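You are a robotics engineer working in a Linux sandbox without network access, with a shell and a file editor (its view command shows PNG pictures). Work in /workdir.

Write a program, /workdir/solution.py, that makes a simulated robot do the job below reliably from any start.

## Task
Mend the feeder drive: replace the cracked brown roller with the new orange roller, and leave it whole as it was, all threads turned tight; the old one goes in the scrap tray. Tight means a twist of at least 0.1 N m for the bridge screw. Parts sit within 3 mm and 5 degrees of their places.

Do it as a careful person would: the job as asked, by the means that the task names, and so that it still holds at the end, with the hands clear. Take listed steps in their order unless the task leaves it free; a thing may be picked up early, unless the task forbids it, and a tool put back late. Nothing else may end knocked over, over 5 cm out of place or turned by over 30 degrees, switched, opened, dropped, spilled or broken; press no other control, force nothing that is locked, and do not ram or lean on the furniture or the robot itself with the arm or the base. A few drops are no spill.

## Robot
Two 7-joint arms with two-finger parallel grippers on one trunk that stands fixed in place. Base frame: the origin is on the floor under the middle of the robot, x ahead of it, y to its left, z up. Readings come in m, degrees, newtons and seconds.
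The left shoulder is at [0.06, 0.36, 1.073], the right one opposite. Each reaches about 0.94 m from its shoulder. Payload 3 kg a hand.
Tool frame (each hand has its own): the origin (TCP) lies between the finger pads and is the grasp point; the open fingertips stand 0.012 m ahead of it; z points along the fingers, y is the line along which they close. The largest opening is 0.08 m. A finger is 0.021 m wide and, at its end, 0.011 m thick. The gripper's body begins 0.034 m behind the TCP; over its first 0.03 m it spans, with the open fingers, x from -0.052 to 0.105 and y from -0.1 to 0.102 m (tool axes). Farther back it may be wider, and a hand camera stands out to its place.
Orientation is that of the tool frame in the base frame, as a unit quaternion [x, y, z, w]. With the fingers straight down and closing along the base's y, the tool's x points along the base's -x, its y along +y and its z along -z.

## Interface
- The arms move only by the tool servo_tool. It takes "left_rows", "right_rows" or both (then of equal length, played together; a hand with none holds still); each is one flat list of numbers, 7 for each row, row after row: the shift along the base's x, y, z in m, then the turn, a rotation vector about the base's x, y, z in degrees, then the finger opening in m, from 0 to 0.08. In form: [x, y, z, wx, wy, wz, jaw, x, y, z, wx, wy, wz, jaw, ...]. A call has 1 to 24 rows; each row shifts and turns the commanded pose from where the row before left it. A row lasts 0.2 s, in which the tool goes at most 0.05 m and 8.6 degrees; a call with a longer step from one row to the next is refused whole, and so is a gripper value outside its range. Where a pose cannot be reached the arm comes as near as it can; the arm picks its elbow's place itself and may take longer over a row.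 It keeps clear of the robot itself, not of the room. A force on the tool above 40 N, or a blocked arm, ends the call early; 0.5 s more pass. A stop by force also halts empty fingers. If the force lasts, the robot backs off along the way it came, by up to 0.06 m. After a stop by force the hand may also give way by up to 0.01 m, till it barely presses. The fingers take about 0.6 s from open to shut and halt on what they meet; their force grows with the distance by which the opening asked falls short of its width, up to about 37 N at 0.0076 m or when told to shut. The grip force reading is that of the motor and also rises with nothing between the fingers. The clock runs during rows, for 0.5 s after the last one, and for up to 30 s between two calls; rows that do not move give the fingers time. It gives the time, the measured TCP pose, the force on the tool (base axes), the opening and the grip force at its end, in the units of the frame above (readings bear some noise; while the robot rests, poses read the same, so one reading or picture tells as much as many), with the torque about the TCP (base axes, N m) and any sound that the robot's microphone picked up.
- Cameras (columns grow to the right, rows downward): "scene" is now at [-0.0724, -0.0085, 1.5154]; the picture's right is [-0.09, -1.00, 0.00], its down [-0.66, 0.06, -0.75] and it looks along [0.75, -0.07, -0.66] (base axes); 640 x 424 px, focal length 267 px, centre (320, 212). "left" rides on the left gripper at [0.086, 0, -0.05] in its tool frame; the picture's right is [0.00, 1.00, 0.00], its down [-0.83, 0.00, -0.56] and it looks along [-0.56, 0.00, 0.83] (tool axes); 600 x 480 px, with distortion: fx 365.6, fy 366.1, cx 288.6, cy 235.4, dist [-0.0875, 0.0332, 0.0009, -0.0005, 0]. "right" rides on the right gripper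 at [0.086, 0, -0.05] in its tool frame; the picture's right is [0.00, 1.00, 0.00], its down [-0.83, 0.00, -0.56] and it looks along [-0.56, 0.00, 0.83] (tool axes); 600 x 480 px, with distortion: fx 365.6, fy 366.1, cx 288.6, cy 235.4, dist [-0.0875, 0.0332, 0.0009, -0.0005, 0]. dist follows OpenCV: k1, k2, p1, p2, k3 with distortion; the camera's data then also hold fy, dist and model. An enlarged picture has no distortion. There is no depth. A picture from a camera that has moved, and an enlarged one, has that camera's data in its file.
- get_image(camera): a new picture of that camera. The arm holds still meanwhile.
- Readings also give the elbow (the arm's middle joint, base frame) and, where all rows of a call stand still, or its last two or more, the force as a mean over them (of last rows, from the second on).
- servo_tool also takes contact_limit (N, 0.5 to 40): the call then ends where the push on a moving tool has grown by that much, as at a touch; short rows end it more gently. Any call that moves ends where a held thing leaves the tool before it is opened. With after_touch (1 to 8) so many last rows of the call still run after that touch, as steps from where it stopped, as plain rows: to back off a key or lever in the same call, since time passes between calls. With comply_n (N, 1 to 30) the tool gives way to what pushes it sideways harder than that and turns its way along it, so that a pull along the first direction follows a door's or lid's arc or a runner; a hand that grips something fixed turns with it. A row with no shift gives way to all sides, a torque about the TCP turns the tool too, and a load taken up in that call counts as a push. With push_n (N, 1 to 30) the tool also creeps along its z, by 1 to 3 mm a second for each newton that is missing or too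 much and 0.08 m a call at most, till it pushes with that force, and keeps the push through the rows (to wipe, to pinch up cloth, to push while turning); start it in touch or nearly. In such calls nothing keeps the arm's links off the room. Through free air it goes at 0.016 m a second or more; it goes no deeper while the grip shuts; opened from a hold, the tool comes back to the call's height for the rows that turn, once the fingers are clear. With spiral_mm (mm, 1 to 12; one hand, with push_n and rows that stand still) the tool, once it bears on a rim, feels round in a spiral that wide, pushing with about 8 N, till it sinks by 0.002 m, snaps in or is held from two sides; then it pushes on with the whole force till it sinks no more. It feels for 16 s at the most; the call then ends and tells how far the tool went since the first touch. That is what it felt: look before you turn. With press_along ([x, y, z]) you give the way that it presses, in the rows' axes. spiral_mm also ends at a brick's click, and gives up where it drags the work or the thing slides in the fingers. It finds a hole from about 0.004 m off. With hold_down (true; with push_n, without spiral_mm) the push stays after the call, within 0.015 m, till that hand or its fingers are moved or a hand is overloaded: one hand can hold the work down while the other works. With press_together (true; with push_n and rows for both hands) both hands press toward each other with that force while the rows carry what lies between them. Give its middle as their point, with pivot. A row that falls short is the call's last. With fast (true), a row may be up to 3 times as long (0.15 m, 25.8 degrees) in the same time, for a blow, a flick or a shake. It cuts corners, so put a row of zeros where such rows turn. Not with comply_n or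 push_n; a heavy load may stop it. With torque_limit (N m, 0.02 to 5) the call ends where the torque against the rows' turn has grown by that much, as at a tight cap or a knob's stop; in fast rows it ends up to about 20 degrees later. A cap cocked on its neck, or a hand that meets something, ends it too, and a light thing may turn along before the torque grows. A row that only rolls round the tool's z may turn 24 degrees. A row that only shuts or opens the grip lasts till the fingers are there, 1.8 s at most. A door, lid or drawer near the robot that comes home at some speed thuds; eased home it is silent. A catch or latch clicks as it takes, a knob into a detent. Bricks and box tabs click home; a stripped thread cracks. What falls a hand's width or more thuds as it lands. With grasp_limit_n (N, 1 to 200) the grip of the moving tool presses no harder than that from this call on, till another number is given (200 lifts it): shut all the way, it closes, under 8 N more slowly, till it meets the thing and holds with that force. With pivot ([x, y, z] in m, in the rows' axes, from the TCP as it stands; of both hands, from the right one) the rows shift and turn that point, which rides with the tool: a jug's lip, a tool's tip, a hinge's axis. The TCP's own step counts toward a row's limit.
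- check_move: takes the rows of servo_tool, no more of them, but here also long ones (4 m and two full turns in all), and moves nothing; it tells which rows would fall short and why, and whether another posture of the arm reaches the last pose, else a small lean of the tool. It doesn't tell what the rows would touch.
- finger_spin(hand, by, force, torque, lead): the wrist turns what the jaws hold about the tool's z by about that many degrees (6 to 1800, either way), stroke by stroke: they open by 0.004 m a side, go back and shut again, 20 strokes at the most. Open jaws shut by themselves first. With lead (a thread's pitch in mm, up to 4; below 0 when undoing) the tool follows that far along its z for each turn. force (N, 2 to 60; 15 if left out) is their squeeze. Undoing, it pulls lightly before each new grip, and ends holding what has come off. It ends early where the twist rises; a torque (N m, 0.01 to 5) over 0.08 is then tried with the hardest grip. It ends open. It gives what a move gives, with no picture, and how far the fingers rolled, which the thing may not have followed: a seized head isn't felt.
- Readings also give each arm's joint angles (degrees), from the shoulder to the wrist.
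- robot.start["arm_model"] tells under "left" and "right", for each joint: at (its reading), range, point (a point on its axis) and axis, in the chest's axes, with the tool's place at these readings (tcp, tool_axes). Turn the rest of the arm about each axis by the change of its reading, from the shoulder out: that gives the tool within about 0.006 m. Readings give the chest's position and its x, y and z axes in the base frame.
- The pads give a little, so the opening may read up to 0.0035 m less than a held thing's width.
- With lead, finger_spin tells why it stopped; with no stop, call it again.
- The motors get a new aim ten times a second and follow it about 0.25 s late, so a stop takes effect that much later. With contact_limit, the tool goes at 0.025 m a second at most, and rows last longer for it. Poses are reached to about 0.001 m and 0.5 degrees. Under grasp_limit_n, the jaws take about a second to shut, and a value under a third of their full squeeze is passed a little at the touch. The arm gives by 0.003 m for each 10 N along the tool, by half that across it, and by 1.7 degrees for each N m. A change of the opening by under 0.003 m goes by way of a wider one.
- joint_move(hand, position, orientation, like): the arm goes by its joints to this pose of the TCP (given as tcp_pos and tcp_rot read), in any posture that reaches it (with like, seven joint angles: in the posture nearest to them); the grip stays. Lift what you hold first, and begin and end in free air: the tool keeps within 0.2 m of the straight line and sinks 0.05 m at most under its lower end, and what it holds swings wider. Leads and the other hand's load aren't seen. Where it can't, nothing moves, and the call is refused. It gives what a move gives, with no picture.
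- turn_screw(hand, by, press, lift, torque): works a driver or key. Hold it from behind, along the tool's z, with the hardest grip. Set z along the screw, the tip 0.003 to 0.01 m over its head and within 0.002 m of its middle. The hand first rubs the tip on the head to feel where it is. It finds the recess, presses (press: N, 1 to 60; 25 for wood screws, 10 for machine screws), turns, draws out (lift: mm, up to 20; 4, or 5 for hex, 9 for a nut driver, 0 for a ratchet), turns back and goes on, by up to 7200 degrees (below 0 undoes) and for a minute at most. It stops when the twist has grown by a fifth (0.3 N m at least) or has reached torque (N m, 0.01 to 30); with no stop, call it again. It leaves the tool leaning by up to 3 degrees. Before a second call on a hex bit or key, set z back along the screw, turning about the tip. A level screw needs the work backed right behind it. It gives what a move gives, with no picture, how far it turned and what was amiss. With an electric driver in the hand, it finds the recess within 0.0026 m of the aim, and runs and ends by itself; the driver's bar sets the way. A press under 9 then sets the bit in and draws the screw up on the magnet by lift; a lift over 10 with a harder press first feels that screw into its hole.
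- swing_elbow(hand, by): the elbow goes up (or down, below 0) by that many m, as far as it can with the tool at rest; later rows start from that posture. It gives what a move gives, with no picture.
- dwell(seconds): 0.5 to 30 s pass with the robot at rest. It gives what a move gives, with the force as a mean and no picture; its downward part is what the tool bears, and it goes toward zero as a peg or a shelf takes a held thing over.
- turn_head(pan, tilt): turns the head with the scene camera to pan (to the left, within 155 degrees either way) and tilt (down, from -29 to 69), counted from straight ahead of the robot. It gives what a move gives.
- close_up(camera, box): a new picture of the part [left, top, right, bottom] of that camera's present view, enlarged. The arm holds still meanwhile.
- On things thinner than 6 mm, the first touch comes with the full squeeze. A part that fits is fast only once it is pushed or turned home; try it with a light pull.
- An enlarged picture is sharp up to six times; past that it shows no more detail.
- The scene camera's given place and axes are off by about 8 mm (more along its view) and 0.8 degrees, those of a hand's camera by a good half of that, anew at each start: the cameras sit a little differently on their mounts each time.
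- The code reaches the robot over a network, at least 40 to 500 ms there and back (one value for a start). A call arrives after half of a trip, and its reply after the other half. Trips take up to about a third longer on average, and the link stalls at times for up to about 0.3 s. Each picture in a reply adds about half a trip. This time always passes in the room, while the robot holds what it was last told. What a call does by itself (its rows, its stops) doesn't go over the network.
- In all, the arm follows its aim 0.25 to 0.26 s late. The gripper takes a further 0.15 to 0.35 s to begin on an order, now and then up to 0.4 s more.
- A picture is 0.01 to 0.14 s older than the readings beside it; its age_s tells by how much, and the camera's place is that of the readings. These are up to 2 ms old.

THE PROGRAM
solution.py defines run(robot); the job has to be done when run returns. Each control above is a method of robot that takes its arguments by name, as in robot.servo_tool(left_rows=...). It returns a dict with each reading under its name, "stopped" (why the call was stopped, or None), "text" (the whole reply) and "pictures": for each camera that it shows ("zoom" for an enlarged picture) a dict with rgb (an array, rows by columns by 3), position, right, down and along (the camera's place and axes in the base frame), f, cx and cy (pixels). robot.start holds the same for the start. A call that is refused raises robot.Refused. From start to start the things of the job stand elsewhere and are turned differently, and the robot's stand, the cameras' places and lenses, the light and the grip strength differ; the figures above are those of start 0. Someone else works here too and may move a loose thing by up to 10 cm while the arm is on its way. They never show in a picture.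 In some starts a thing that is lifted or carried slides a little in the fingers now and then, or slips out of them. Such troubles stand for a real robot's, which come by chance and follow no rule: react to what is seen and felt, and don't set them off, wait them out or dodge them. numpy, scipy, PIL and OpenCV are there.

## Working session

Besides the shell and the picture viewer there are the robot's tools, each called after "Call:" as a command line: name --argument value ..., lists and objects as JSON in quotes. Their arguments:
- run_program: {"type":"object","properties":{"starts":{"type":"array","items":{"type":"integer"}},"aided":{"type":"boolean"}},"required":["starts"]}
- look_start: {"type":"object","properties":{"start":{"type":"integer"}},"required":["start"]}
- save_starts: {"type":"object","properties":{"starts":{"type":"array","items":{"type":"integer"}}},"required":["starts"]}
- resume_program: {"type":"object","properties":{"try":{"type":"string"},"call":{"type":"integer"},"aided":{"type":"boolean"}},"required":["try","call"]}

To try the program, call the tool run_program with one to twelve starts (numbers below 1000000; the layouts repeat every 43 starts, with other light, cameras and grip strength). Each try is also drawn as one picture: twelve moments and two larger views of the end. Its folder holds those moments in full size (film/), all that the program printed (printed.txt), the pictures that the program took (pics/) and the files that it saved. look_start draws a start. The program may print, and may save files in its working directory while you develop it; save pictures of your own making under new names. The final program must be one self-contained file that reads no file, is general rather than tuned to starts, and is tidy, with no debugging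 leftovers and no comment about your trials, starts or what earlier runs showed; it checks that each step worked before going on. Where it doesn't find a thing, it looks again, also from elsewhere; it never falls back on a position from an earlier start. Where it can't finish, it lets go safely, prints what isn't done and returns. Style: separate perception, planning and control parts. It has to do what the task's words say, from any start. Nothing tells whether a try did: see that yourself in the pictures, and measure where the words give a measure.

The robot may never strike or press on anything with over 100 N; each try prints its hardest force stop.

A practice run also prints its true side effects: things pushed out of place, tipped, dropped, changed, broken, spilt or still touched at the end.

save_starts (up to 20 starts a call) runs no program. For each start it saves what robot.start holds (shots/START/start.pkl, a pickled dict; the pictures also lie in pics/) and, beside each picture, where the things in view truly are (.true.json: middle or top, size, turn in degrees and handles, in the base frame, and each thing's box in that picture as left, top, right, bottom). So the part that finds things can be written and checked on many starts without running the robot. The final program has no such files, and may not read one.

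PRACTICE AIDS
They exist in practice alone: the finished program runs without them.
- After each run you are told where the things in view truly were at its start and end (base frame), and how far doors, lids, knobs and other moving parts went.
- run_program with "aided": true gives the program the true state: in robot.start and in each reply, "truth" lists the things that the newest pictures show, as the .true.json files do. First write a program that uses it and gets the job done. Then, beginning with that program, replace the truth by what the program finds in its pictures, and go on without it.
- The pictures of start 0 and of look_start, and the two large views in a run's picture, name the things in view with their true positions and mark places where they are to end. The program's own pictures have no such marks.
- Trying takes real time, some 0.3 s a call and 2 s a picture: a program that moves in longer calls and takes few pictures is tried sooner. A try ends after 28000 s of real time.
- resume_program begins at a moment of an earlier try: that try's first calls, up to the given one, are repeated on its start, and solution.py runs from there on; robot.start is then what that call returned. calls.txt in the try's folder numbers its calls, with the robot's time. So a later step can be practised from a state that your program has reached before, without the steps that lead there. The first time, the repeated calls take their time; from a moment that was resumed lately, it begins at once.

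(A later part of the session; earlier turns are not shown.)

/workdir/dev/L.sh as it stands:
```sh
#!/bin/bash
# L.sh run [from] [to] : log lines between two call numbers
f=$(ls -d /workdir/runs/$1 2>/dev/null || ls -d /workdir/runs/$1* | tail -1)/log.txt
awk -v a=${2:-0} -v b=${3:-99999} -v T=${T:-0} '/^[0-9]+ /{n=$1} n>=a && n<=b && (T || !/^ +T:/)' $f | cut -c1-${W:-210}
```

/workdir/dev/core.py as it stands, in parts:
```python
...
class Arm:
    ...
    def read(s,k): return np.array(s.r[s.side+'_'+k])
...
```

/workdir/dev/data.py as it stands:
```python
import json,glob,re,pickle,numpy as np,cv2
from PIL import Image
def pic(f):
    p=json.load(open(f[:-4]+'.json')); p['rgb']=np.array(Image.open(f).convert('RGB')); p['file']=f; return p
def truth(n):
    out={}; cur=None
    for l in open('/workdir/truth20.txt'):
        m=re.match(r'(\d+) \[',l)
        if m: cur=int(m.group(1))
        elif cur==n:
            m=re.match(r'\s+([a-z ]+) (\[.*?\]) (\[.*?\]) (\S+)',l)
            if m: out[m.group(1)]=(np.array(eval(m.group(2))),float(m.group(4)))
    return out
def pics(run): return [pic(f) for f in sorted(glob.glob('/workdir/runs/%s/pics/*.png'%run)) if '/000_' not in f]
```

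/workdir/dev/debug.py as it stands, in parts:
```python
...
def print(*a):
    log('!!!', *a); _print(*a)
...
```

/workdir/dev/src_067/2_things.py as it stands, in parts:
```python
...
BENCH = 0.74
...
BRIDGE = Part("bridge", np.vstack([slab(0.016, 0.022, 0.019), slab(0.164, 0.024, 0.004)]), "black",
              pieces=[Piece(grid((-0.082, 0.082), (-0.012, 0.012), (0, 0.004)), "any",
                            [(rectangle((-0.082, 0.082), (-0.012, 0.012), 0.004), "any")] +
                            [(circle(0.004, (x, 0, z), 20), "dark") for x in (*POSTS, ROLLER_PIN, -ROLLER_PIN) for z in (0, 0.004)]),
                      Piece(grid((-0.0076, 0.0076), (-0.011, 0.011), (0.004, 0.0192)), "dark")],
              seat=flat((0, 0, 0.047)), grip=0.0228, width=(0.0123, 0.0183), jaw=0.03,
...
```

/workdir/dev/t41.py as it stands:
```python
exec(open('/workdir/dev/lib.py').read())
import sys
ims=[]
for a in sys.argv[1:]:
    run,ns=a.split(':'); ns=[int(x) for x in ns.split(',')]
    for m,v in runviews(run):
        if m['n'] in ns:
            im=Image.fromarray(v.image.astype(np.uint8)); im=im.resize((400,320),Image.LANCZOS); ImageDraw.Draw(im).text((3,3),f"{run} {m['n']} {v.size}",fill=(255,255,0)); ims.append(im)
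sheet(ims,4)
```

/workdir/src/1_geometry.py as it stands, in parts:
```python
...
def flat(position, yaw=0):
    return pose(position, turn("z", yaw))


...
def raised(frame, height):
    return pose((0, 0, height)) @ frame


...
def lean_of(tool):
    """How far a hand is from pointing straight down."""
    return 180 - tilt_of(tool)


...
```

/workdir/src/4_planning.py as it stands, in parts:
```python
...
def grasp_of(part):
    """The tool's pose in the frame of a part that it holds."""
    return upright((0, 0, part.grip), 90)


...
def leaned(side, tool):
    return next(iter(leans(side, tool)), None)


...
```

```bash
cd /workdir; n=$(grep "===== .* tighten" runs/071_start28/log.txt | head -1 | cut -d' ' -f2); T=1 W=400 dev/L.sh 071_start28 $n 451 | grep -v "fit fit_part\|withdraw.grip" | sed 's/T:.*screwdc/T: screwdc/; s/T: [a-rt-z].*/T: -/; s/T: *$/T: -/; s/tighten_screws.//' | grep -v "T: -" | cut -c1-170 | head -75; T=1 W=400 dev/L.sh 071_start28 497 580 | grep -v "fit fit_part\|withdraw.grip\|holster_driver.move\|holster_driver.feel.*j[0-9,-]* $" | sed 's/T:.*screwdc/T: screwdc/; s/T: [a-rt-z].*/T: -/; s/T: *$/T: -/; s/ Mz [-0-9.]*//' | grep -v "T: -" | cut -c1-150| head -50
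```

```text
368 r run_in.leave_screw.roll t673 [683.8  65.7 835.8] y-28/0.5 F [-0.9, 0.3, 0.8] Mz -0.02 g 0.0184 j38,54,-5 
===== 368 tighten the screws
369 r take_driver.sight_driver.travel t679 [ 772.1 -299.2  983.7] y15/0.1 F [0.1, 0.2, 0.0] Mz 0.02 g 0.0604 j7,34,-3 
370 get_image right tighten.take_driver.sight_driver
      T: screwdc [782, -306, 846] -107.0/87
      search yellow [ 788. -300.  740.] y0 q1.29
371 r tighten.take_driver.move t680 [ 783.4 -302.4  969. ] y15/0.2 F [0.5, -0.1, 0.7] Mz 0.04 g 0.0604 j7,37,-3 
372 r tighten.take_driver.feel t683 [ 783.8 -300.3  923.4] y15/0.1 F [0.2, 0.6, -0.4] Mz -0.03 g 0.0604 j7,40,-3 
373 r tighten.take_driver.grip t685 [ 783.8 -300.3  923.5] y15/0.2 F [0.7, -0.7, -0.8] Mz -0.01 g 0.0288 j7,40,-3 
374 r tighten.take_driver.feel t690 [ 784.5 -301.  1013. ] y15/0.1 F [-0.3, 0.1, -1.6] Mz 0.04 g 0.0288 j6,36,-3 
375 r take_driver.measure_tip.travel t694 [ 810.6 -378.9  943.1] y15/0.9 F [1.0, 1.2, 12.5] Mz -0.05 g 0.02 j0,44,-3 
376 close_up right tighten.take_driver.measure_tip
      T: screwdc [814, -376, 841] -173.0/87
377 r take_driver.measure_tip.feel t695 [ 810.7 -379.4  943.1] y15/0.2 F [0.4, 0.8, 0.7] Mz 0.04 g 0.02 j1,45,-3 stopped in row 3 (right hand): touch
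378 r take_driver.measure_tip.move t696 [ 808.4 -378.7  963.6] y15/0.3 F [0.4, 0.0, -0.8] Mz 0.03 g 0.02 j1,43,-3 
379 r tighten.sight_drive.travel t702 [ 625.6  -74.7 1021.9] y-7/4.2 F [-0.5, 0.3, -1.2] Mz 0.02 g 0.02 j27,17,1 
380 r tighten.sight_drive.travel t703 [ 616.7  -56.6 1017.5] y-8/4.5 F [0.0, -0.8, -1.1] Mz -0.03 g 0.02 j28,17,1 
381 get_image right tighten.sight_drive
      T: screwdc [624, -63, 916] -166.0/85; trays [801, 250, 755] -90.0/0
      fit fit_drive [651.7   3.3 741.1] y-117.8/0.2 q0.86 d [0.1 1.7 1. ]
382 r tighten.move t708 [ 617.8  -59.8 1009.1] y130/4.6 F [-0.5, -0.7, -0.7] Mz -0.01 g 0.02 j9,18,20 
383 r tighten.move t708 [ 619.5  -60.1 1005. ] y130/4.5 F [-0.1, 1.0, -1.0] Mz 0.05 g 0.02 j10,18,20 
384 r tighten.move t709 [ 617.9  -58.3 1004.2] y130/4.6 F [0.2, 0.6, -0.9] Mz 0.03 g 0.02 j10,18,20 
385 r tighten t711 [618.2 -58.  999.6] y130/4.4 F [-0.7, -0.5, 9.2] Mz -0.01 g 0.02 j10,19,20 
      T: screwdc [616, -49, 898] -30.0/85; trays [801, 250, 755] -90.0/0
386 r tighten t714 [618.6 -58.4 995.9] y41/4.4 F [0.5, -0.3, 0.5] Mz 0.02 g 0.019 j22,17,7 stopped in row 13 (right hand): the torque grew by the amount asked; the comman
      T: screwdc [629, -54, 895] -108.0/85; trays [801, 250, 755] -90.0/0
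387 r tighten t716 [619.  -56.8 996.5] y35/4.7 F [-0.2, 0.4, 8.5] Mz 0.16 g 0.019 j23,17,7 
      T: screwdc [630, -55, 895] -115.0/85; trays [801, 250, 755] -90.0/0
388 r tighten t717 [619.  -56.5 996.4] y30/4.6 F [-1.2, -0.4, 9.9] Mz 0.28 g 0.019 j24,18,6 
      T: screwdc [630, -56, 895] -118.0/85; trays [801, 250, 755] -90.0/0
389 r tighten t718 [619.5 -56.6 996.4] y32/4.7 F [0.5, 0.7, 10.9] Mz -0.02 g 0.019 j23,18,6 
      T: screwdc [630, -55, 895] -117.0/85; trays [801, 250, 755] -90.0/0
390 r tighten.feel t719 [ 619.3  -57.5 1004. ] y32/4.0 F [0.2, 0.5, -0.4] Mz 0.01 g 0.019 j23,17,6 
391 r tighten.measure_tip.travel t724 [ 733.4 -171.4  951.2] y32/0.4 F [-0.6, 0.4, -1.0] Mz 0.0 g 0.019 j13,34,3 
392 close_up right tighten.measure_tip
      T: screwdc [736, -170, 850] -141.0/87
393 r tighten.measure_tip.feel t727 [ 734.7 -169.5  942.3] y32/0.4 F [0.5, 0.0, -0.4] Mz -0.01 g 0.019 j13,34,3 stopped in row 8 (right hand): touch
394 r tighten.measure_tip.move t728 [ 734.4 -169.7  962. ] y32/0.5 F [-0.1, 0.0, -1.5] Mz 0.04 g 0.019 j13,33,4 
395 r tighten.sight_drive.travel t733 [ 684.2   64.1 1019.4] y-8/4.5 F [0.3, 0.6, -0.8] Mz 0.04 g 0.019 j36,41,-1 
396 get_image right tighten.sight_drive
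      T: screwdc [694, 59, 918] -159.0/86; trays [801, 250, 755] -90.0/0
      fit fit_drive [650.7   3.9 740.7] y-117.6/0.0 q0.82 d [-0.  -1.2 -0.4]
397 r tighten.move t738 [ 682.7   65.8 1008.7] y129/4.6 F [0.0, 0.6, -0.9] Mz 0.02 g 0.019 j18,44,24 
398 r tighten.move t739 [ 683.2   65.2 1001.1] y129/4.6 F [0.1, 0.4, -0.7] Mz 0.0 g 0.019 j18,44,24 
399 r tighten.move t739 [ 682.3   66.  1004.7] y130/4.7 F [-0.4, -0.1, 0.0] Mz 0.01 g 0.019 j18,44,24 
400 r tighten t741 [681.6  67.3 999.1] y130/4.8 F [-0.6, -0.7, 8.4] Mz -0.01 g 0.019 j18,44,24 
      T: screwdc [678, 78, 898] -21.0/86; trays [801, 250, 755] -90.0/0
401 r tighten t745 [682.6  67.6 998.8] y20/4.9 F [0.3, -0.5, 10.3] Mz -0.02 g 0.019 j33,40,4 
      T: screwdc [693, 68, 898] -134.0/86; trays [801, 250, 755] -90.0/0
402 r tighten t746 [682.8  67.1 998.8] y14/5.1 F [0.4, -1.8, 9.0] Mz -0.03 g 0.019 j33,40,3 
      T: screwdc [693, 67, 898] -141.0/86; trays [801, 250, 755] -90.0/0
403 r tighten t747 [682.8  67.6 998.8] y8/4.9 F [1.6, -0.7, 10.2] Mz -0.04 g 0.019 j34,41,2 
      T: screwdc [692, 66, 898] -146.0/86; trays [801, 250, 755] -90.0/0
404 r tighten t749 [682.6  67.5 998.7] y2/4.9 F [1.2, 0.3, 7.4] Mz -0.02 g 0.019 j35,41,0 
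      T: screwdc [692, 65, 898] -152.0/86; trays [801, 250, 755] -90.0/0
405 r tighten t750 [682.4  67.3 998.7] y-4/5.1 F [0.7, -0.3, 9.8] Mz 0.03 g 0.019 j36,41,-1 
      T: screwdc [691, 64, 898] -158.0/86; trays [801, 250, 755] -90.0/0
406 r tighten t752 [682.3  67.4 998.7] y-10/5.1 F [1.0, 0.2, 9.5] Mz 0.0 g 0.019 j37,42,-2 
      T: screwdc [691, 63, 898] -163.0/86; trays [801, 250, 755] -90.0/0
407 r tighten t753 [682.   67.8 999.2] y-16/4.9 F [0.5, 0.2, 9.7] Mz -0.03 g 0.019 j37,42,-3 
      T: screwdc [690, 62, 898] -170.0/86; trays [801, 250, 755] -90.0/0
408 r tighten t754 [682.   68.3 999.2] y-22/4.8 F [0.7, -1.0, 9.3] Mz -0.05 g 0.019 j38,42,-4 
      T: screwdc [690, 61, 898] -175.0/86; trays [801, 250, 755] -90.0/0
409 r tighten t756 [681.8  68.  999.2] y-28/4.8 F [1.1, -0.3, 9.0] Mz 0.01 g 0.019 j38,43,-4 
      T: screwdc [689, 61, 898] 179.0/86; trays [801, 250, 755] -90.0/0
410 r tighten t757 [681.9  68.1 999.2] y-34/4.8 F [-0.2, -1.0, 9.4] Mz -0.02 g 0.019 j39,43,-6 
      T: screwdc [688, 60, 898] 173.0/86; trays [801, 250, 755] -90.0/0
411 r tighten t758 [681.7  67.9 999.2] y-40/4.7 F [0.8, -0.1, 10.3] Mz -0.02 g 0.019 j40,44,-6 
      T: screwdc [687, 59, 898] 166.0/86; trays [801, 250, 755] -90.0/0
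412 r tighten t760 [681.9  68.2 999.3] y-37/4.8 F [0.7, -0.9, 9.5] Mz 0.01 g 0.019 j39,44,-6 
      T: screwdc [687, 60, 898] 170.0/86; trays [801, 250, 755] -90.0/0
413 r tighten.feel t761 [ 682.7   67.7 1005.4] y-37/4.5 F [0.2, -0.3, -0.3] Mz -0.01 g 0.019 j39,44,-6 
414 r tighten.measure_tip.travel t767 [ 750.  -140.   951.5] y-37/0.3 F [-0.5, -0.5, -2.1] Mz -0.03 g 0.019 j23,39,-7 
415 close_up right tighten.measure_tip
498 r return_driver.holster_driver.grip t910 [ 768.5 -299.4  938.2] y15/7.5 F [-0.3, 0.4, 0.8] g 0.0606 j5,32,0 
500 r return_driver.sight_driver.travel t913 [ 775.1 -295.2  984. ] y15/0.3 F [0.0, -0.6, 0.0] g 0.0606 j5,35,0 
501 get_image right return_driver.sight_driver
      T: screwdc [752, -302, 816] -164.0/80
      search yellow [ 769. -298.  740.] y0 q0.81
502 r find.leads.travel t916 [ 745.  -295.   933.1] y-0/0.1 F [-0.4, -0.5, 0.1] g 0.0797 j7,32,-2 
503 get_image right grab.find.leads
      T: screwdc [752, -302, 816] -164.0/80
      search yellow [ 933. -259.  740.] y-76 q0.56
      search yellow [ 933. -275.  740.] y-68 q0.35
504 r find.close_in.travel t922 [ 909.8 -266.7 1026.1] y14/31.8 F [0.1, -0.5, 0.3] g 0.05 j4,47,3 
505 get_image right grab.find.close_in
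      T: screwdc [752, -302, 816] -164.0/80
      search yellow [ 884. -309.  740.] y-180 q0.00
      locate fallen screwdriver None
506 r find.close_in.travel t929 [ 910.1 -267.5 1039.4] y167/31.6 F [-0.2, -0.4, 0.2] g 0.05 j-12,50,29 
507 r find.close_in.travel t931 [ 909.8 -264.8 1027.7] y194/31.9 F [0.1, 0.6, 0.9] g 0.05 j-15,52,34 
508 get_image right grab.find.close_in
      T: screwdc [752, -302, 816] -164.0/80
      search yellow [ 930. -210.  740.] y-116 q0.15
      locate fallen screwdriver None
509 r find.leads.travel t938 [ 775.2 -325.6  939.1] y90/0.2 F [0.3, -0.4, -0.3] g 0.0801 j-10,38,16 
510 r find.leads.travel t940 [ 775.3 -325.2  933.2] y90/0.2 F [-0.3, -0.7, -0.5] g 0.0801 j-10,39,16 
511 get_image right grab.find.leads
      T: screwdc [752, -302, 816] -164.0/80
      search yellow [ 817. -137.  740.] y-44 q0.59
      search yellow [ 819. -153.  740.] y-12 q0.58
512 r find.close_in.travel t946 [ 801.2 -154.4  998.3] y46/32.1 F [0.1, -0.1, -0.3] g 0.0502 j-5,34,22 
513 get_image right grab.find.close_in
      T: screwdc [752, -302, 816] -164.0/80
      search yellow [ 767. -188.  740.] y-180 q0.00
      locate fallen screwdriver None
514 r find.close_in.travel t950 [ 800.1 -153.7  997.1] y46/16.0 F [0.1, 0.6, 0.9] g 0.0502 j4,38,14 
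515 get_image right grab.find.close_in
      T: screwdc [752, -302, 816] -164.0/80
      search yellow [ 768. -187.  740.] y-180 q0.00
      locate fallen screwdriver None
516 r find.close_in.travel t954 [ 819.6 -155.9 1025.4] y78/24.0 F [0.2, -0.2, -0.8] g 0.0502 j-5,45,24 
517 get_image right grab.find.close_in
      T: screwdc [752, -302, 816] -164.0/80
      search yellow [ 770. -202.  740.] y-180 q0.00
      locate fallen screwdriver None
518 r find.close_in.travel t958 [ 814.4 -175.7 1025.7] y78/24.1 F [0.1, 0.9, 1.2] g 0.0502 j-7,43,25 
519 get_image right grab.find.close_in
      T: screwdc [752, -302, 816] -164.0/80
      search yellow [ 769. -203.  740.] y-180 q0.00
      locate fallen screwdriver None
520 r find.leads.travel t965 [ 762.  -269.7 1000.9] y-60/0.3 F [0.4, 1.2, 0.3] g 0.0799 j13,32,-7 
521 r find.leads.travel t966 [ 759.7 -271.   985.9] y-60/0.3 F [-0.5, -0.5, 1.2] g 0.0799 j13,33,-7 
522 get_image right grab.find.leads
```

```bash
cd /workdir; python3 dev/t41.py 071_start28:370,376,453,501,503,511,513,522; T=1 W=400 dev/L.sh 071_start28 432 451 | grep -v "fit fit_part\|withdraw.grip" | sed 's/T:.*screwdc/T: screwdc/; s/T: [a-rt-z].*/T: -/; s/T: *$/T: -/; s/tighten_screws.//' | grep -v "T: " | cut -c1-170; W=200 dev/L.sh 071_start28 495 499
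```

```text
432 r tighten t798 [683.6  68.3 998.5] y-28/5.8 F [-0.5, 0.7, 9.1] Mz -0.04 g 0.019 j39,43,-5 
433 r tighten t799 [683.4  68.6 998.5] y-34/5.8 F [1.1, -0.2, 10.7] Mz -0.02 g 0.019 j40,43,-6 
434 r tighten t800 [683.3  68.3 998.5] y-40/5.7 F [0.6, -1.9, 8.6] Mz 0.02 g 0.019 j40,44,-7 
435 r tighten t802 [683.2  68.4 998.5] y-37/5.7 F [0.0, 0.1, 8.8] Mz -0.02 g 0.019 j40,44,-6 
436 r tighten.feel t803 [ 683.6   68.6 1005.5] y-37/5.2 F [0.4, -0.6, 0.0] Mz 0.02 g 0.019 j40,43,-6 
437 r tighten.measure_tip.travel t808 [ 748.8 -140.   949.9] y-37/0.4 F [-0.3, 0.1, -0.5] Mz -0.01 g 0.019 j23,38,-7 
438 close_up right tighten.measure_tip
439 r tighten.measure_tip.feel t811 [ 748.8 -139.   941.8] y-37/0.4 F [-0.8, 0.4, 0.5] Mz -0.03 g 0.019 j23,39,-7 stopped in row 6 (right hand): touch
440 r tighten.measure_tip.move t812 [ 749.8 -139.7  961.2] y-37/0.4 F [-0.4, 0.3, -0.3] Mz 0.04 g 0.019 j23,38,-7 
441 r tighten.sight_drive.travel t817 [ 684.1   64.7 1018. ] y-8/5.8 F [-0.6, 0.5, -0.6] Mz -0.01 g 0.019 j36,39,-0 
442 get_image right tighten.sight_drive
      fit fit_drive [651.    4.4 741. ] y-117.6/0.1 q0.76 d [-0.6 -0.2  0.5]
443 r tighten.move t821 [ 684.    67.1 1009.1] y130/6.5 F [-0.3, -0.5, -1.2] Mz 0.03 g 0.019 j17,46,26 
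444 r tighten.move t822 [ 683.2   66.7 1002. ] y130/6.5 F [-0.1, 0.6, -0.7] Mz -0.03 g 0.019 j17,46,25 
445 r tighten.move t823 [ 683.4   66.6 1002.2] y130/6.1 F [0.9, 0.1, -0.5] Mz 0.0 g 0.019 j17,45,25 
446 r tighten t825 [682.4  68.7 995.3] y130/6.3 F [-0.9, -0.5, 9.2] Mz -0.03 g 0.019 j17,46,25 
447 r tighten t828 [683.7  68.7 994.4] y65/6.5 F [-1.2, -0.1, 0.8] Mz 0.0 g 0.019 j24,39,14 stopped in row 10 (right hand): the torque grew by the amount asked; the comma
448 r tighten t829 [685.4  69.8 994.4] y60/6.8 F [-0.2, 0.3, 9.3] Mz 0.19 g 0.019 j25,39,12 
449 r tighten t830 [685.6  69.3 994.3] y53/7.2 F [-0.5, -0.5, 8.8] Mz 0.29 g 0.019 j26,39,11 
450 r tighten t832 [685.5  69.4 994.3] y56/7.1 F [-0.5, 2.1, 9.1] Mz -0.04 g 0.019 j26,39,12 
451 r tighten.feel t833 [ 684.6   70.  1001.6] y56/6.7 F [0.6, 0.3, -1.5] Mz -0.03 g 0.019 j26,39,12 
===== 451 put the screwdriver back
495 r return_driver.holster_driver.feel t902 [ 778.3 -302.5 1026.9] y15/7.9 F [0.2, -0.2, -0.5] Mz 0.0 g 0.019 j4,28,0 
496 r return_driver.holster_driver.move t904 [ 767.8 -300.5 1026.7] y15/7.9 F [-0.2, -0.2, -0.8] Mz 0.01 g 0.019 j5,27,0 
497 r return_driver.holster_driver.feel t909 [ 768.1 -299.6  938.3] y15/7.6 F [-0.8, -0.4, -0.4] Mz 0.01 g 0.019 j5,32,0 
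498 r return_driver.holster_driver.grip t910 [ 768.5 -299.4  938.2] y15/7.5 F [-0.3, 0.4, 0.8] Mz -0.05 g 0.0606 j5,32,0 
499 r return_driver.holster_driver.move t912 [ 760.9 -299.4  996.8] y15/7.5 F [-0.5, -0.7, 0.3] Mz -0.03 g 0.0606 j5,27,0 
```

View /workdir/m.png

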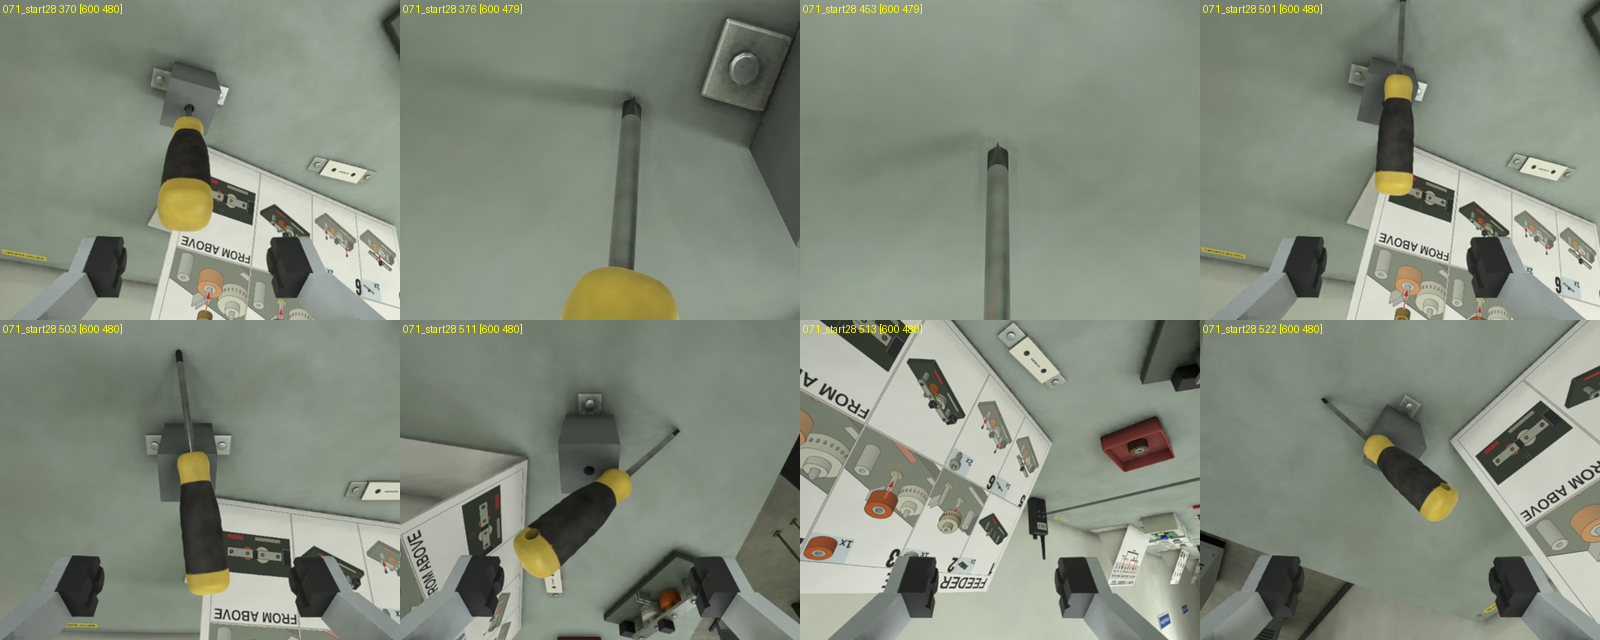

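```bash
cd /workdir; cat truth20.txt | head -3 | cut -c1-300; cat > /tmp/t.py <<'E'
exec(open('/workdir/dev/lib.py').read())
import json,re
P=[]
for f in glob.glob('/workdir/runs/*/meta.pkl'):
    n=int(f.split('start')[1].split('/')[0])%43
    try: m=pickle.load(open(f,'rb')); m=m[min(m)]
    except Exception: continue
    t=[t for t in m['truth'] or [] if 'base' in t['name']]
    if t and min(pickle.load(open(f,'rb')))<12: P.append((n,*t[0]['centre'][:2],t[0]['yaw']))
P=sorted(set(P)); print(P)
knob=BRIDGE.seat@grasp_of(BRIDGE)
for yaw in (-120,-90,-60):
    print('yaw',yaw)
    for x in np.arange(.86,.69,-.02):
        s=''
        for y in np.arange(.16,-.13,-.02):
            d=flat((x,y,BENCH),yaw); r=leaned('right',d@raised(knob,.05)); r2=leaned('right',d@knob); l=leaned('left',d@knob)
            s+=' %s/%s'%('--' if r is None or r2 is None else '%2.0f'%lean_of(r2),'--' if l is None else '%2.0f'%lean_of(l))
        print('%.2f'%x,s)
E
python3 /tmp/t.py
```

```text
dict_keys(['stopped', 'text', 't', 'left_tcp_pos', 'left_tcp_rot', 'left_wrist_force', 'left_moment', 'left_finger_gap', 'left_grasp_force', 'left_joint angles', 'left_elbow', 'right_tcp_pos', 'right_tcp_rot', 'right_wrist_force', 'right_moment', 'right_finger_gap', 'right_grasp_force', 'right_joint
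None
0 [0.5041, 0.1441, 1.0164] [0.5129, -0.3462, 1.0387] [0.0004, 0.0002, 1.0738] [-5.3, 41.3]
[(0, 0.826, -0.167, -36.0), (1, 0.73, -0.023, -139.0), (2, 0.716, 0.037, -83.0), (3, 0.696, 0.046, -40.0), (4, 0.665, -0.046, -86.0), (5, 0.647, 0.029, -78.0), (6, 0.735, -0.167, -45.0), (7, 0.677, -0.026, -68.0), (8, 0.768, 0.011, -93.0), (9, 0.726, -0.065, -87.0), (10, 0.743, -0.002, -93.0), (11, 0.657, -0.064, -105.0), (12, 0.765, -0.005, -116.0), (13, 0.7, -0.016, -73.0), (14, 0.715, -0.075, -65.0), (15, 0.797, -0.076, -121.0), (16, 0.715, 0.024, -115.0), (17, 0.804, -0.148, -53.0), (18, 0.776, -0.075, -83.0), (19, 0.67, -0.07, -85.0), (20, 0.746, -0.09, -102.0), (21, 0.759, -0.086, -63.0), (22, 0.801, -0.075, -61.0), (23, 0.727, -0.057, -65.0), (24, 0.746, -0.063, -92.0), (25, 0.682, -0.018, -117.0), (27, 0.726, -0.083, -86.0), (28, 0.693, 0.035, -117.0)]
yaw -120
0.86  --/12 --/15 --/18 --/18 --/21 --/24 --/-- --/-- --/-- --/-- --/-- --/-- --/-- --/-- 24/--
0.84  --/ 6 --/ 9 --/ 9 --/12 --/15 --/18 --/21 --/24 --/-- --/-- --/-- --/-- 24/-- 18/-- 15/--
0.82  --/ 0 --/ 3 --/ 3 --/ 6 --/ 9 --/ 9 --/12 --/15 --/18 --/21 21/-- 15/-- 12/--  9/--  6/--
0.80  --/ 0 --/ 0 --/ 0 --/ 0 --/ 3 --/ 6 --/ 6 --/ 9 24/12 15/15 12/18  6/21  3/--  0/--  0/--
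0.78  --/ 0 --/ 0 --/ 0 --/ 0 --/ 0 --/ 0 --/ 3 18/ 3 12/ 6  6/ 9  3/12  0/15  0/21  0/24  0/--
0.76  --/ 0 --/ 0 --/ 0 --/ 0 --/ 0 21/ 0 12/ 0  6/ 0  0/ 0  0/ 3  0/ 6  0/ 9  0/15  0/18  0/21
0.74  --/ 0 --/ 0 --/ 0 --/ 0 18/ 0  9/ 0  3/ 0  0/ 0  0/ 0  0/ 0  0/ 3  0/ 6  0/ 9  0/12  0/15
0.72  --/ 0 --/ 0 --/ 0 15/ 0  6/ 0  0/ 0  0/ 0  0/ 0  0/ 0  0/ 0  0/ 0  0/ 0  0/ 3  0/ 6  0/ 9
0.70  --/ 0 24/ 0 12/ 0  3/ 0  0/ 0  0/ 0  0/ 0  0/ 0  0/ 0  0/ 0  0/ 0  0/ 0  0/ 0  0/ 3  0/ 6
yaw -90
0.86  --/12 --/15 --/18 --/21 --/24 --/-- --/-- --/-- --/-- --/-- --/-- --/-- 24/-- 21/-- 18/--
0.84  --/ 6 --/ 9 --/ 9 --/12 --/15 --/18 --/21 --/24 --/-- 24/-- 21/-- 18/-- 15/-- 12/--  9/--
0.82  --/ 0 --/ 3 --/ 3 --/ 6 --/ 9 --/12 --/15 24/18 21/21 18/24 15/-- 12/--  9/--  6/--  3/--
0.80  --/ 0 --/ 0 --/ 0 --/ 0 --/ 3 --/ 6 21/ 6 18/ 9 15/15  9/18  6/21  6/--  3/--  0/--  0/--
0.78  --/ 0 --/ 0 --/ 0 --/ 0 24/ 0 18/ 0 15/ 3 12/ 3  6/ 6  3/12  3/15  0/18  0/24  0/--  0/--
0.76  --/ 0 --/ 0 --/ 0 21/ 0 15/ 0 12/ 0  9/ 0  3/ 0  0/ 0  0/ 3  0/ 9  0/12  0/15  0/21  0/--
0.74  --/ 0 24/ 0 18/ 0 15/ 0  9/ 0  6/ 0  3/ 0  0/ 0  0/ 0  0/ 0  0/ 3  0/ 6  0/ 9  0/15  0/18
0.72  24/ 0 18/ 0 12/ 0  9/ 0  3/ 0  0/ 0  0/ 0  0/ 0  0/ 0  0/ 0  0/ 0  0/ 0  0/ 3  0/ 9  0/12
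0.70  18/ 0 12/ 0  6/ 0  3/ 0  0/ 0  0/ 0  0/ 0  0/ 0  0/ 0  0/ 0  0/ 0  0/ 0  0/ 0  0/ 3  0/ 6
yaw -60
0.86  --/18 --/21 --/24 --/-- --/-- --/-- --/-- --/-- --/-- --/-- --/-- 24/-- 21/-- 18/-- 18/--
0.84  --/ 9 --/12 --/15 --/18 --/24 --/-- --/-- --/-- --/-- 24/-- 21/-- 18/-- 15/-- 12/--  9/--
0.82  --/ 0 --/ 3 --/ 6 --/ 9 --/12 --/15 --/21 21/-- 18/-- 15/-- 12/--  9/--  9/--  6/--  3/--
0.80  --/ 0 --/ 0 --/ 0 --/ 0 --/ 3 21/ 6 18/12 15/15 12/24  9/--  6/--  6/--  3/--  0/--  0/--
0.78  --/ 0 --/ 0 --/ 0 24/ 0 21/ 0 15/ 0 12/ 3  9/ 6  6/12  3/18  3/--  0/--  0/--  0/--  0/--
0.76  --/ 0 --/ 0 21/ 0 18/ 0 15/ 0  9/ 0  6/ 0  3/ 0  0/ 0  0/ 6  0/12  0/21  0/--  0/--  0/--
0.74  24/ 0 21/ 0 15/ 0 12/ 0  9/ 0  6/ 0  3/ 0  0/ 0  0/ 0  0/ 0  0/ 3  0/ 9  0/18  0/--  0/--
0.72  18/ 0 15/ 0  9/ 0  6/ 0  3/ 0  0/ 0  0/ 0  0/ 0  0/ 0  0/ 0  0/ 0  0/ 0  0/ 6  0/15  0/--
0.70  12/ 0  9/ 0  6/ 0  3/ 0  0/ 0  0/ 0  0/ 0  0/ 0  0/ 0  0/ 0  0/ 0  0/ 0  0/ 0  0/ 3  0/12
```

```bash
cd /workdir; wc -l src/*; cat dev/b.sh; cat src/1_geometry.py src/2_things.py
```

```text
  107 src/1_geometry.py
  130 src/2_things.py
  571 src/3_perception.py
  322 src/4_planning.py
  224 src/5_control.py
  646 src/6_job.py
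 2000 total
#!/bin/bash
cd /workdir; cat src/[1-6]_*.py > solution.py; [ "$1" = final ] || cat dev/debug.py $1 >> solution.py; python3 -m py_compile solution.py && wc -l solution.py
"""Mend the feeder drive: swap its cracked roller for the new one.

The fingers undo and run in the two bridge screws, and the screwdriver tightens them. What comes off the drive
waits on the bench beside it. Lengths are in metres and angles in degrees; a pose is a 4 x 4 matrix.
"""
from dataclasses import dataclass
from functools import cached_property
from itertools import combinations, product

import cv2
import numpy as np
from numpy.linalg import inv, norm
from scipy.ndimage import distance_transform_edt, gaussian_filter1d, maximum_filter, maximum_filter1d
from scipy.spatial import ConvexHull
from scipy.spatial.transform import Rotation


# ======================================================================================================================
# Geometry
# ======================================================================================================================

def pose(position=(0, 0, 0), rotation=np.eye(3)):
    matrix = np.eye(4)
    matrix[:3, :3], matrix[:3, 3] = rotation, position
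    return matrix


def turn(axis, angle):
    return Rotation.from_euler(axis, angle, degrees=True).as_matrix()


def flat(position, yaw=0):
    return pose(position, turn("z", yaw))


def twist(step):
    return pose(step[:3], Rotation.from_rotvec(step[3:], degrees=True).as_matrix())


def raised(frame, height):
    return pose((0, 0, height)) @ frame


def apply(frame, points):
    return np.asarray(points, float) @ frame[:3, :3].T + frame[:3, 3]


def heading(vector):
    return np.degrees(np.arctan2(vector[1], vector[0]))


def yaw_of(frame):
    return heading(frame[:, 0])


def tilt_of(frame):
    return np.degrees(np.arccos(np.clip(frame[2, 2], -1, 1)))


def pitch_of(tool):
    """How far a hand is tipped about the fingers' closing line."""
    return np.degrees(np.arctan2(tool[2, 0], -tool[2, 2]))


def lean_of(tool):
    """How far a hand is from pointing straight down."""
    return 180 - tilt_of(tool)


def is_flat(frame):
    return abs(frame[2, 2]) > 0.999


def is_inverted(frame):
    return frame[2, 2] < -0.6


def levelled(frame):
    return flat(frame[:3, 3], yaw_of(frame))


def wrap(angle, middle=0, period=360):
    return (angle - middle + period / 2) % period + middle - period / 2


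def align(source, target):
    """The smallest rotation that turns one direction into another."""
    return Rotation.align_vectors([target], [source])[0].as_matrix()


def grid(xs, ys, zs):
    return np.array([(x, y, z) for x in np.ravel(xs) for y in np.ravel(ys) for z in np.ravel(zs)], float)


def rectangle(xs, ys, z):
    return grid(xs, ys, z)[[0, 2, 3, 1]]


def circle(radius, centre=(0, 0, 0), count=32):
    angles = np.linspace(0, 2 * np.pi, count, endpoint=False)
    return radius * np.c_[np.cos(angles), np.sin(angles), np.zeros(count)] + centre


def cylinder(radius, bottom, top):
    return np.vstack([circle(radius, (0, 0, bottom)), circle(radius, (0, 0, top))])


# ======================================================================================================================
# The things: a thing's frame lies in the middle of its underside
# ======================================================================================================================

BENCH = 0.74
AREA = ((0.45, 1.1), (-0.62, 0.52))
BITE = 0.0065  # from the grasp point to where the pads bear


@dataclass(eq=False)
class Thing:
    name: str
    top: np.ndarray  # points that cover it from above
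    colour: str = ""


@dataclass
class Piece:
    """A convex piece of a part."""
    corners: np.ndarray
    colour: str
    marks: list = ()  # polygons that show on its top or on its underside, each with its colour


@dataclass(eq=False, kw_only=True)
class Part(Thing):
    """A thing that can be picked up from wherever it lies."""
    pieces: list  # from the bottom up
    grip: float  # height of the grasp point over its underside
    width: tuple  # the least and the most that the opening may be while it is held
    jaw: float  # the opening that fits round it on its seat
    rests: list  # the tilts, about its y and x axes, in which it may come to rest
    steady: float  # the tilt from which it surely drops back upright
    wobble: float = 8  # how far it may be tilted from the nearest of its rests
    poise: float = 0.08  # how much it counts for a pose that it lies flat
    slides: tuple = (0,)  # how far along its y axis it may be gripped from its middle
    seat: np.ndarray = None  # its pose on the drive
    mouth: float = 0.055  # height over the bench at which it meets its pin or hole

    @property
    def height(self):
        return self.top[0, 2]

    @property
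    def radius(self):
        return self.top[:, :2].max(axis=0).min()

    @property
    def oblong(self):
        return self.top[:, :2].max() > 2 * self.radius

    @cached_property
    def corners(self):
        return np.vstack([piece.corners for piece in self.pieces])

    @property
    def waist(self):
        """The point that belongs between the pads, however it lies."""
        return np.array([0, 0, self.grip - BITE])

    def lowest(self, frame):
        return apply(frame, self.corners)[:, 2].min()


def slab(length, width, height):
    return grid(np.arange(-length / 2, length / 2 + 1e-6, 0.002), np.arange(-width / 2, width / 2 + 1e-6, 0.002), height)


def disc(radius, height):
    points = slab(2 * radius, 2 * radius, height)
    return points[norm(points[:, :2], axis=1) <= radius]


PLATE_TOP, GUIDE_TOP, PIN_TOP, BRIDGE_TOP, HEAD_TOP = 0.016, 0.03, 0.055, 0.051, 0.056
ROLLER_PIN, POSTS = 0.0225, (0.07, -0.07)
STROKE, LEAD = 244, 0.0007  # what the fingers turn a screw by in one grip, and how far that moves it
THREAD = 1200  # what a screw takes at the least before its head comes down on the bridge
TWIST = 0.27  # N m that a screw is tightened to
HOLDER_TOP, DRIVER_GRIP, CAP_MIDDLE, DRIVER_TOP = 0.07, 0.183, 0.196, 0.209

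BLOCK = Thing("black block", slab(0.02, 0.044, 0.038) - (0.096, 0, 0))
DRIVE = Thing("feeder drive", np.vstack([
    slab(0.22, 0.11, PLATE_TOP), BLOCK.top, slab(0.012, 0.024, GUIDE_TOP) + (0, 0.04, 0),
    disc(0.023, 0.04) - (ROLLER_PIN, 0, 0), *(disc(0.009, 0.047) + (u, 0, 0) for u in POSTS),
    *(disc(0.004, PIN_TOP) + (u, 0, 0) for u in (ROLLER_PIN, -ROLLER_PIN))]))
TRAY = Thing("scrap tray", slab(0.13, 0.1, 0.03), "red")
HOLDER = Thing("holder", disc(0.04, HOLDER_TOP))
DRIVER = Thing("screwdriver", np.vstack([HOLDER.top, disc(0.018, DRIVER_TOP)]), "yellow")


def ring(name, colour, radius, height, core, **fields):
    marks = [(circle(core, (0, 0, z), 20), "any") for z in (0, height)]
    return Part(name, disc(radius, height), colour, rests=[(0, tilt) for tilt in (0, 20, 45, 70, 90)], steady=45,
                pieces=[Piece(cylinder(radius - 0.0002, 0.0003, height - 0.0003), colour, marks)], **fields)


BRIDGE = Part("bridge", np.vstack([slab(0.016, 0.022, 0.019), slab(0.164, 0.024, 0.004)]), "black",
              pieces=[Piece(grid((-0.082, 0.082), (-0.012, 0.012), (0, 0.004)), "any",
                            [(rectangle((-0.082, 0.082), (-0.012, 0.012), 0.004), "any")] +
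                            [(circle(0.004, (x, 0, z), 20), "dark") for x in (*POSTS, ROLLER_PIN, -ROLLER_PIN) for z in (0, 0.004)]),
                      Piece(grid((-0.0076, 0.0076), (-0.011, 0.011), (0.004, 0.0192)), "dark")],
              seat=flat((0, 0, 0.047)), grip=0.0228, width=(0.0123, 0.0183), jaw=0.03,
              rests=[(0, 0), (8, 0), (17, 0), (0, 25), (0, 90), (8, 90), (-8, 90), (0, 180), (11, 180)], steady=60)
SPACER = ring("spacer", "yellow", 0.01, 0.009, 0.0043, seat=flat((ROLLER_PIN, 0, 0.037)), grip=0.0135, width=(0.0156, 0.0216), jaw=0.032)
OLD_ROLLER, NEW_ROLLER = (
    ring(name, colour, 0.018, 0.018, 0.009, seat=flat((ROLLER_PIN, 0, 0.019), 65), grip=0.017, width=(0.031, 0.039), jaw=0.046)
    for name, colour in (("cracked roller", "brown"), ("new roller", "orange")))
SCREWS = [Part("screw", disc(0.006, 0.0124),
               pieces=[Piece(np.vstack([circle(0.002), cylinder(0.00285, 0.001, 0.0084)]), "any", [(circle(0.002, count=12), "any")]),
                       Piece(np.vstack([cylinder(0.00535, 0.0084, 0.0113), circle(0.0043, (0, 0, 0.0124))]), "any",
                             [(circle(0.00535, (0, 0, 0.0084)), "any"), (circle(0.0043, (0, 0, 0.0124)), "any")])],
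               seat=flat((u, 0, 0.047)), grip=0.0168, width=(0.0065, 0.0135), jaw=0.019, mouth=BRIDGE_TOP,
               rests=[(0, tilt) for tilt in (0, 71, 180)], steady=8, wobble=1, poise=0) for u in POSTS]


def barrel(colour, *sections):
    """A round piece of the lying screwdriver, from pairs of a distance toward its tip and a radius."""
    return Piece(apply(DRIVER_AXIS, np.vstack([circle(radius, (0, 0, along), 16) for along, radius in sections])), colour)


DRIVER_AXIS = pose((0, 0, 0.016), turn("x", -93.5))
FALLEN_TIP = apply(DRIVER_AXIS, (0, 0, 0.164))
FALLEN = Part("fallen screwdriver", np.vstack([slab(0.032, 0.104, 0.032) + (0, 0.005, 0), slab(0.004, 0.108, 0.014) + (0, 0.11, 0)]),
              "black", pieces=[barrel("yellow", (-0.031, 0.016), (-0.04, 0.0135), (-0.046, 0.005)),
                               barrel("any", (0.057, 0.0027), (0.163, 0.0027)),
                               barrel("yellow", (0.033, 0.013), (0.053, 0.0135), (0.057, 0.01)),
                               barrel("dark", (0.032, 0.013), (0.012, 0.016), (-0.031, 0.016))],
              grip=0.017, width=(0.002, 0.036), jaw=0.04, slides=(0, 0.02, -0.02, 0.04, 0.08, 0.11),
              rests=[(0, tilt) for tilt in (0, -8, -16, 10, 25)], steady=60, poise=0.2)
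```

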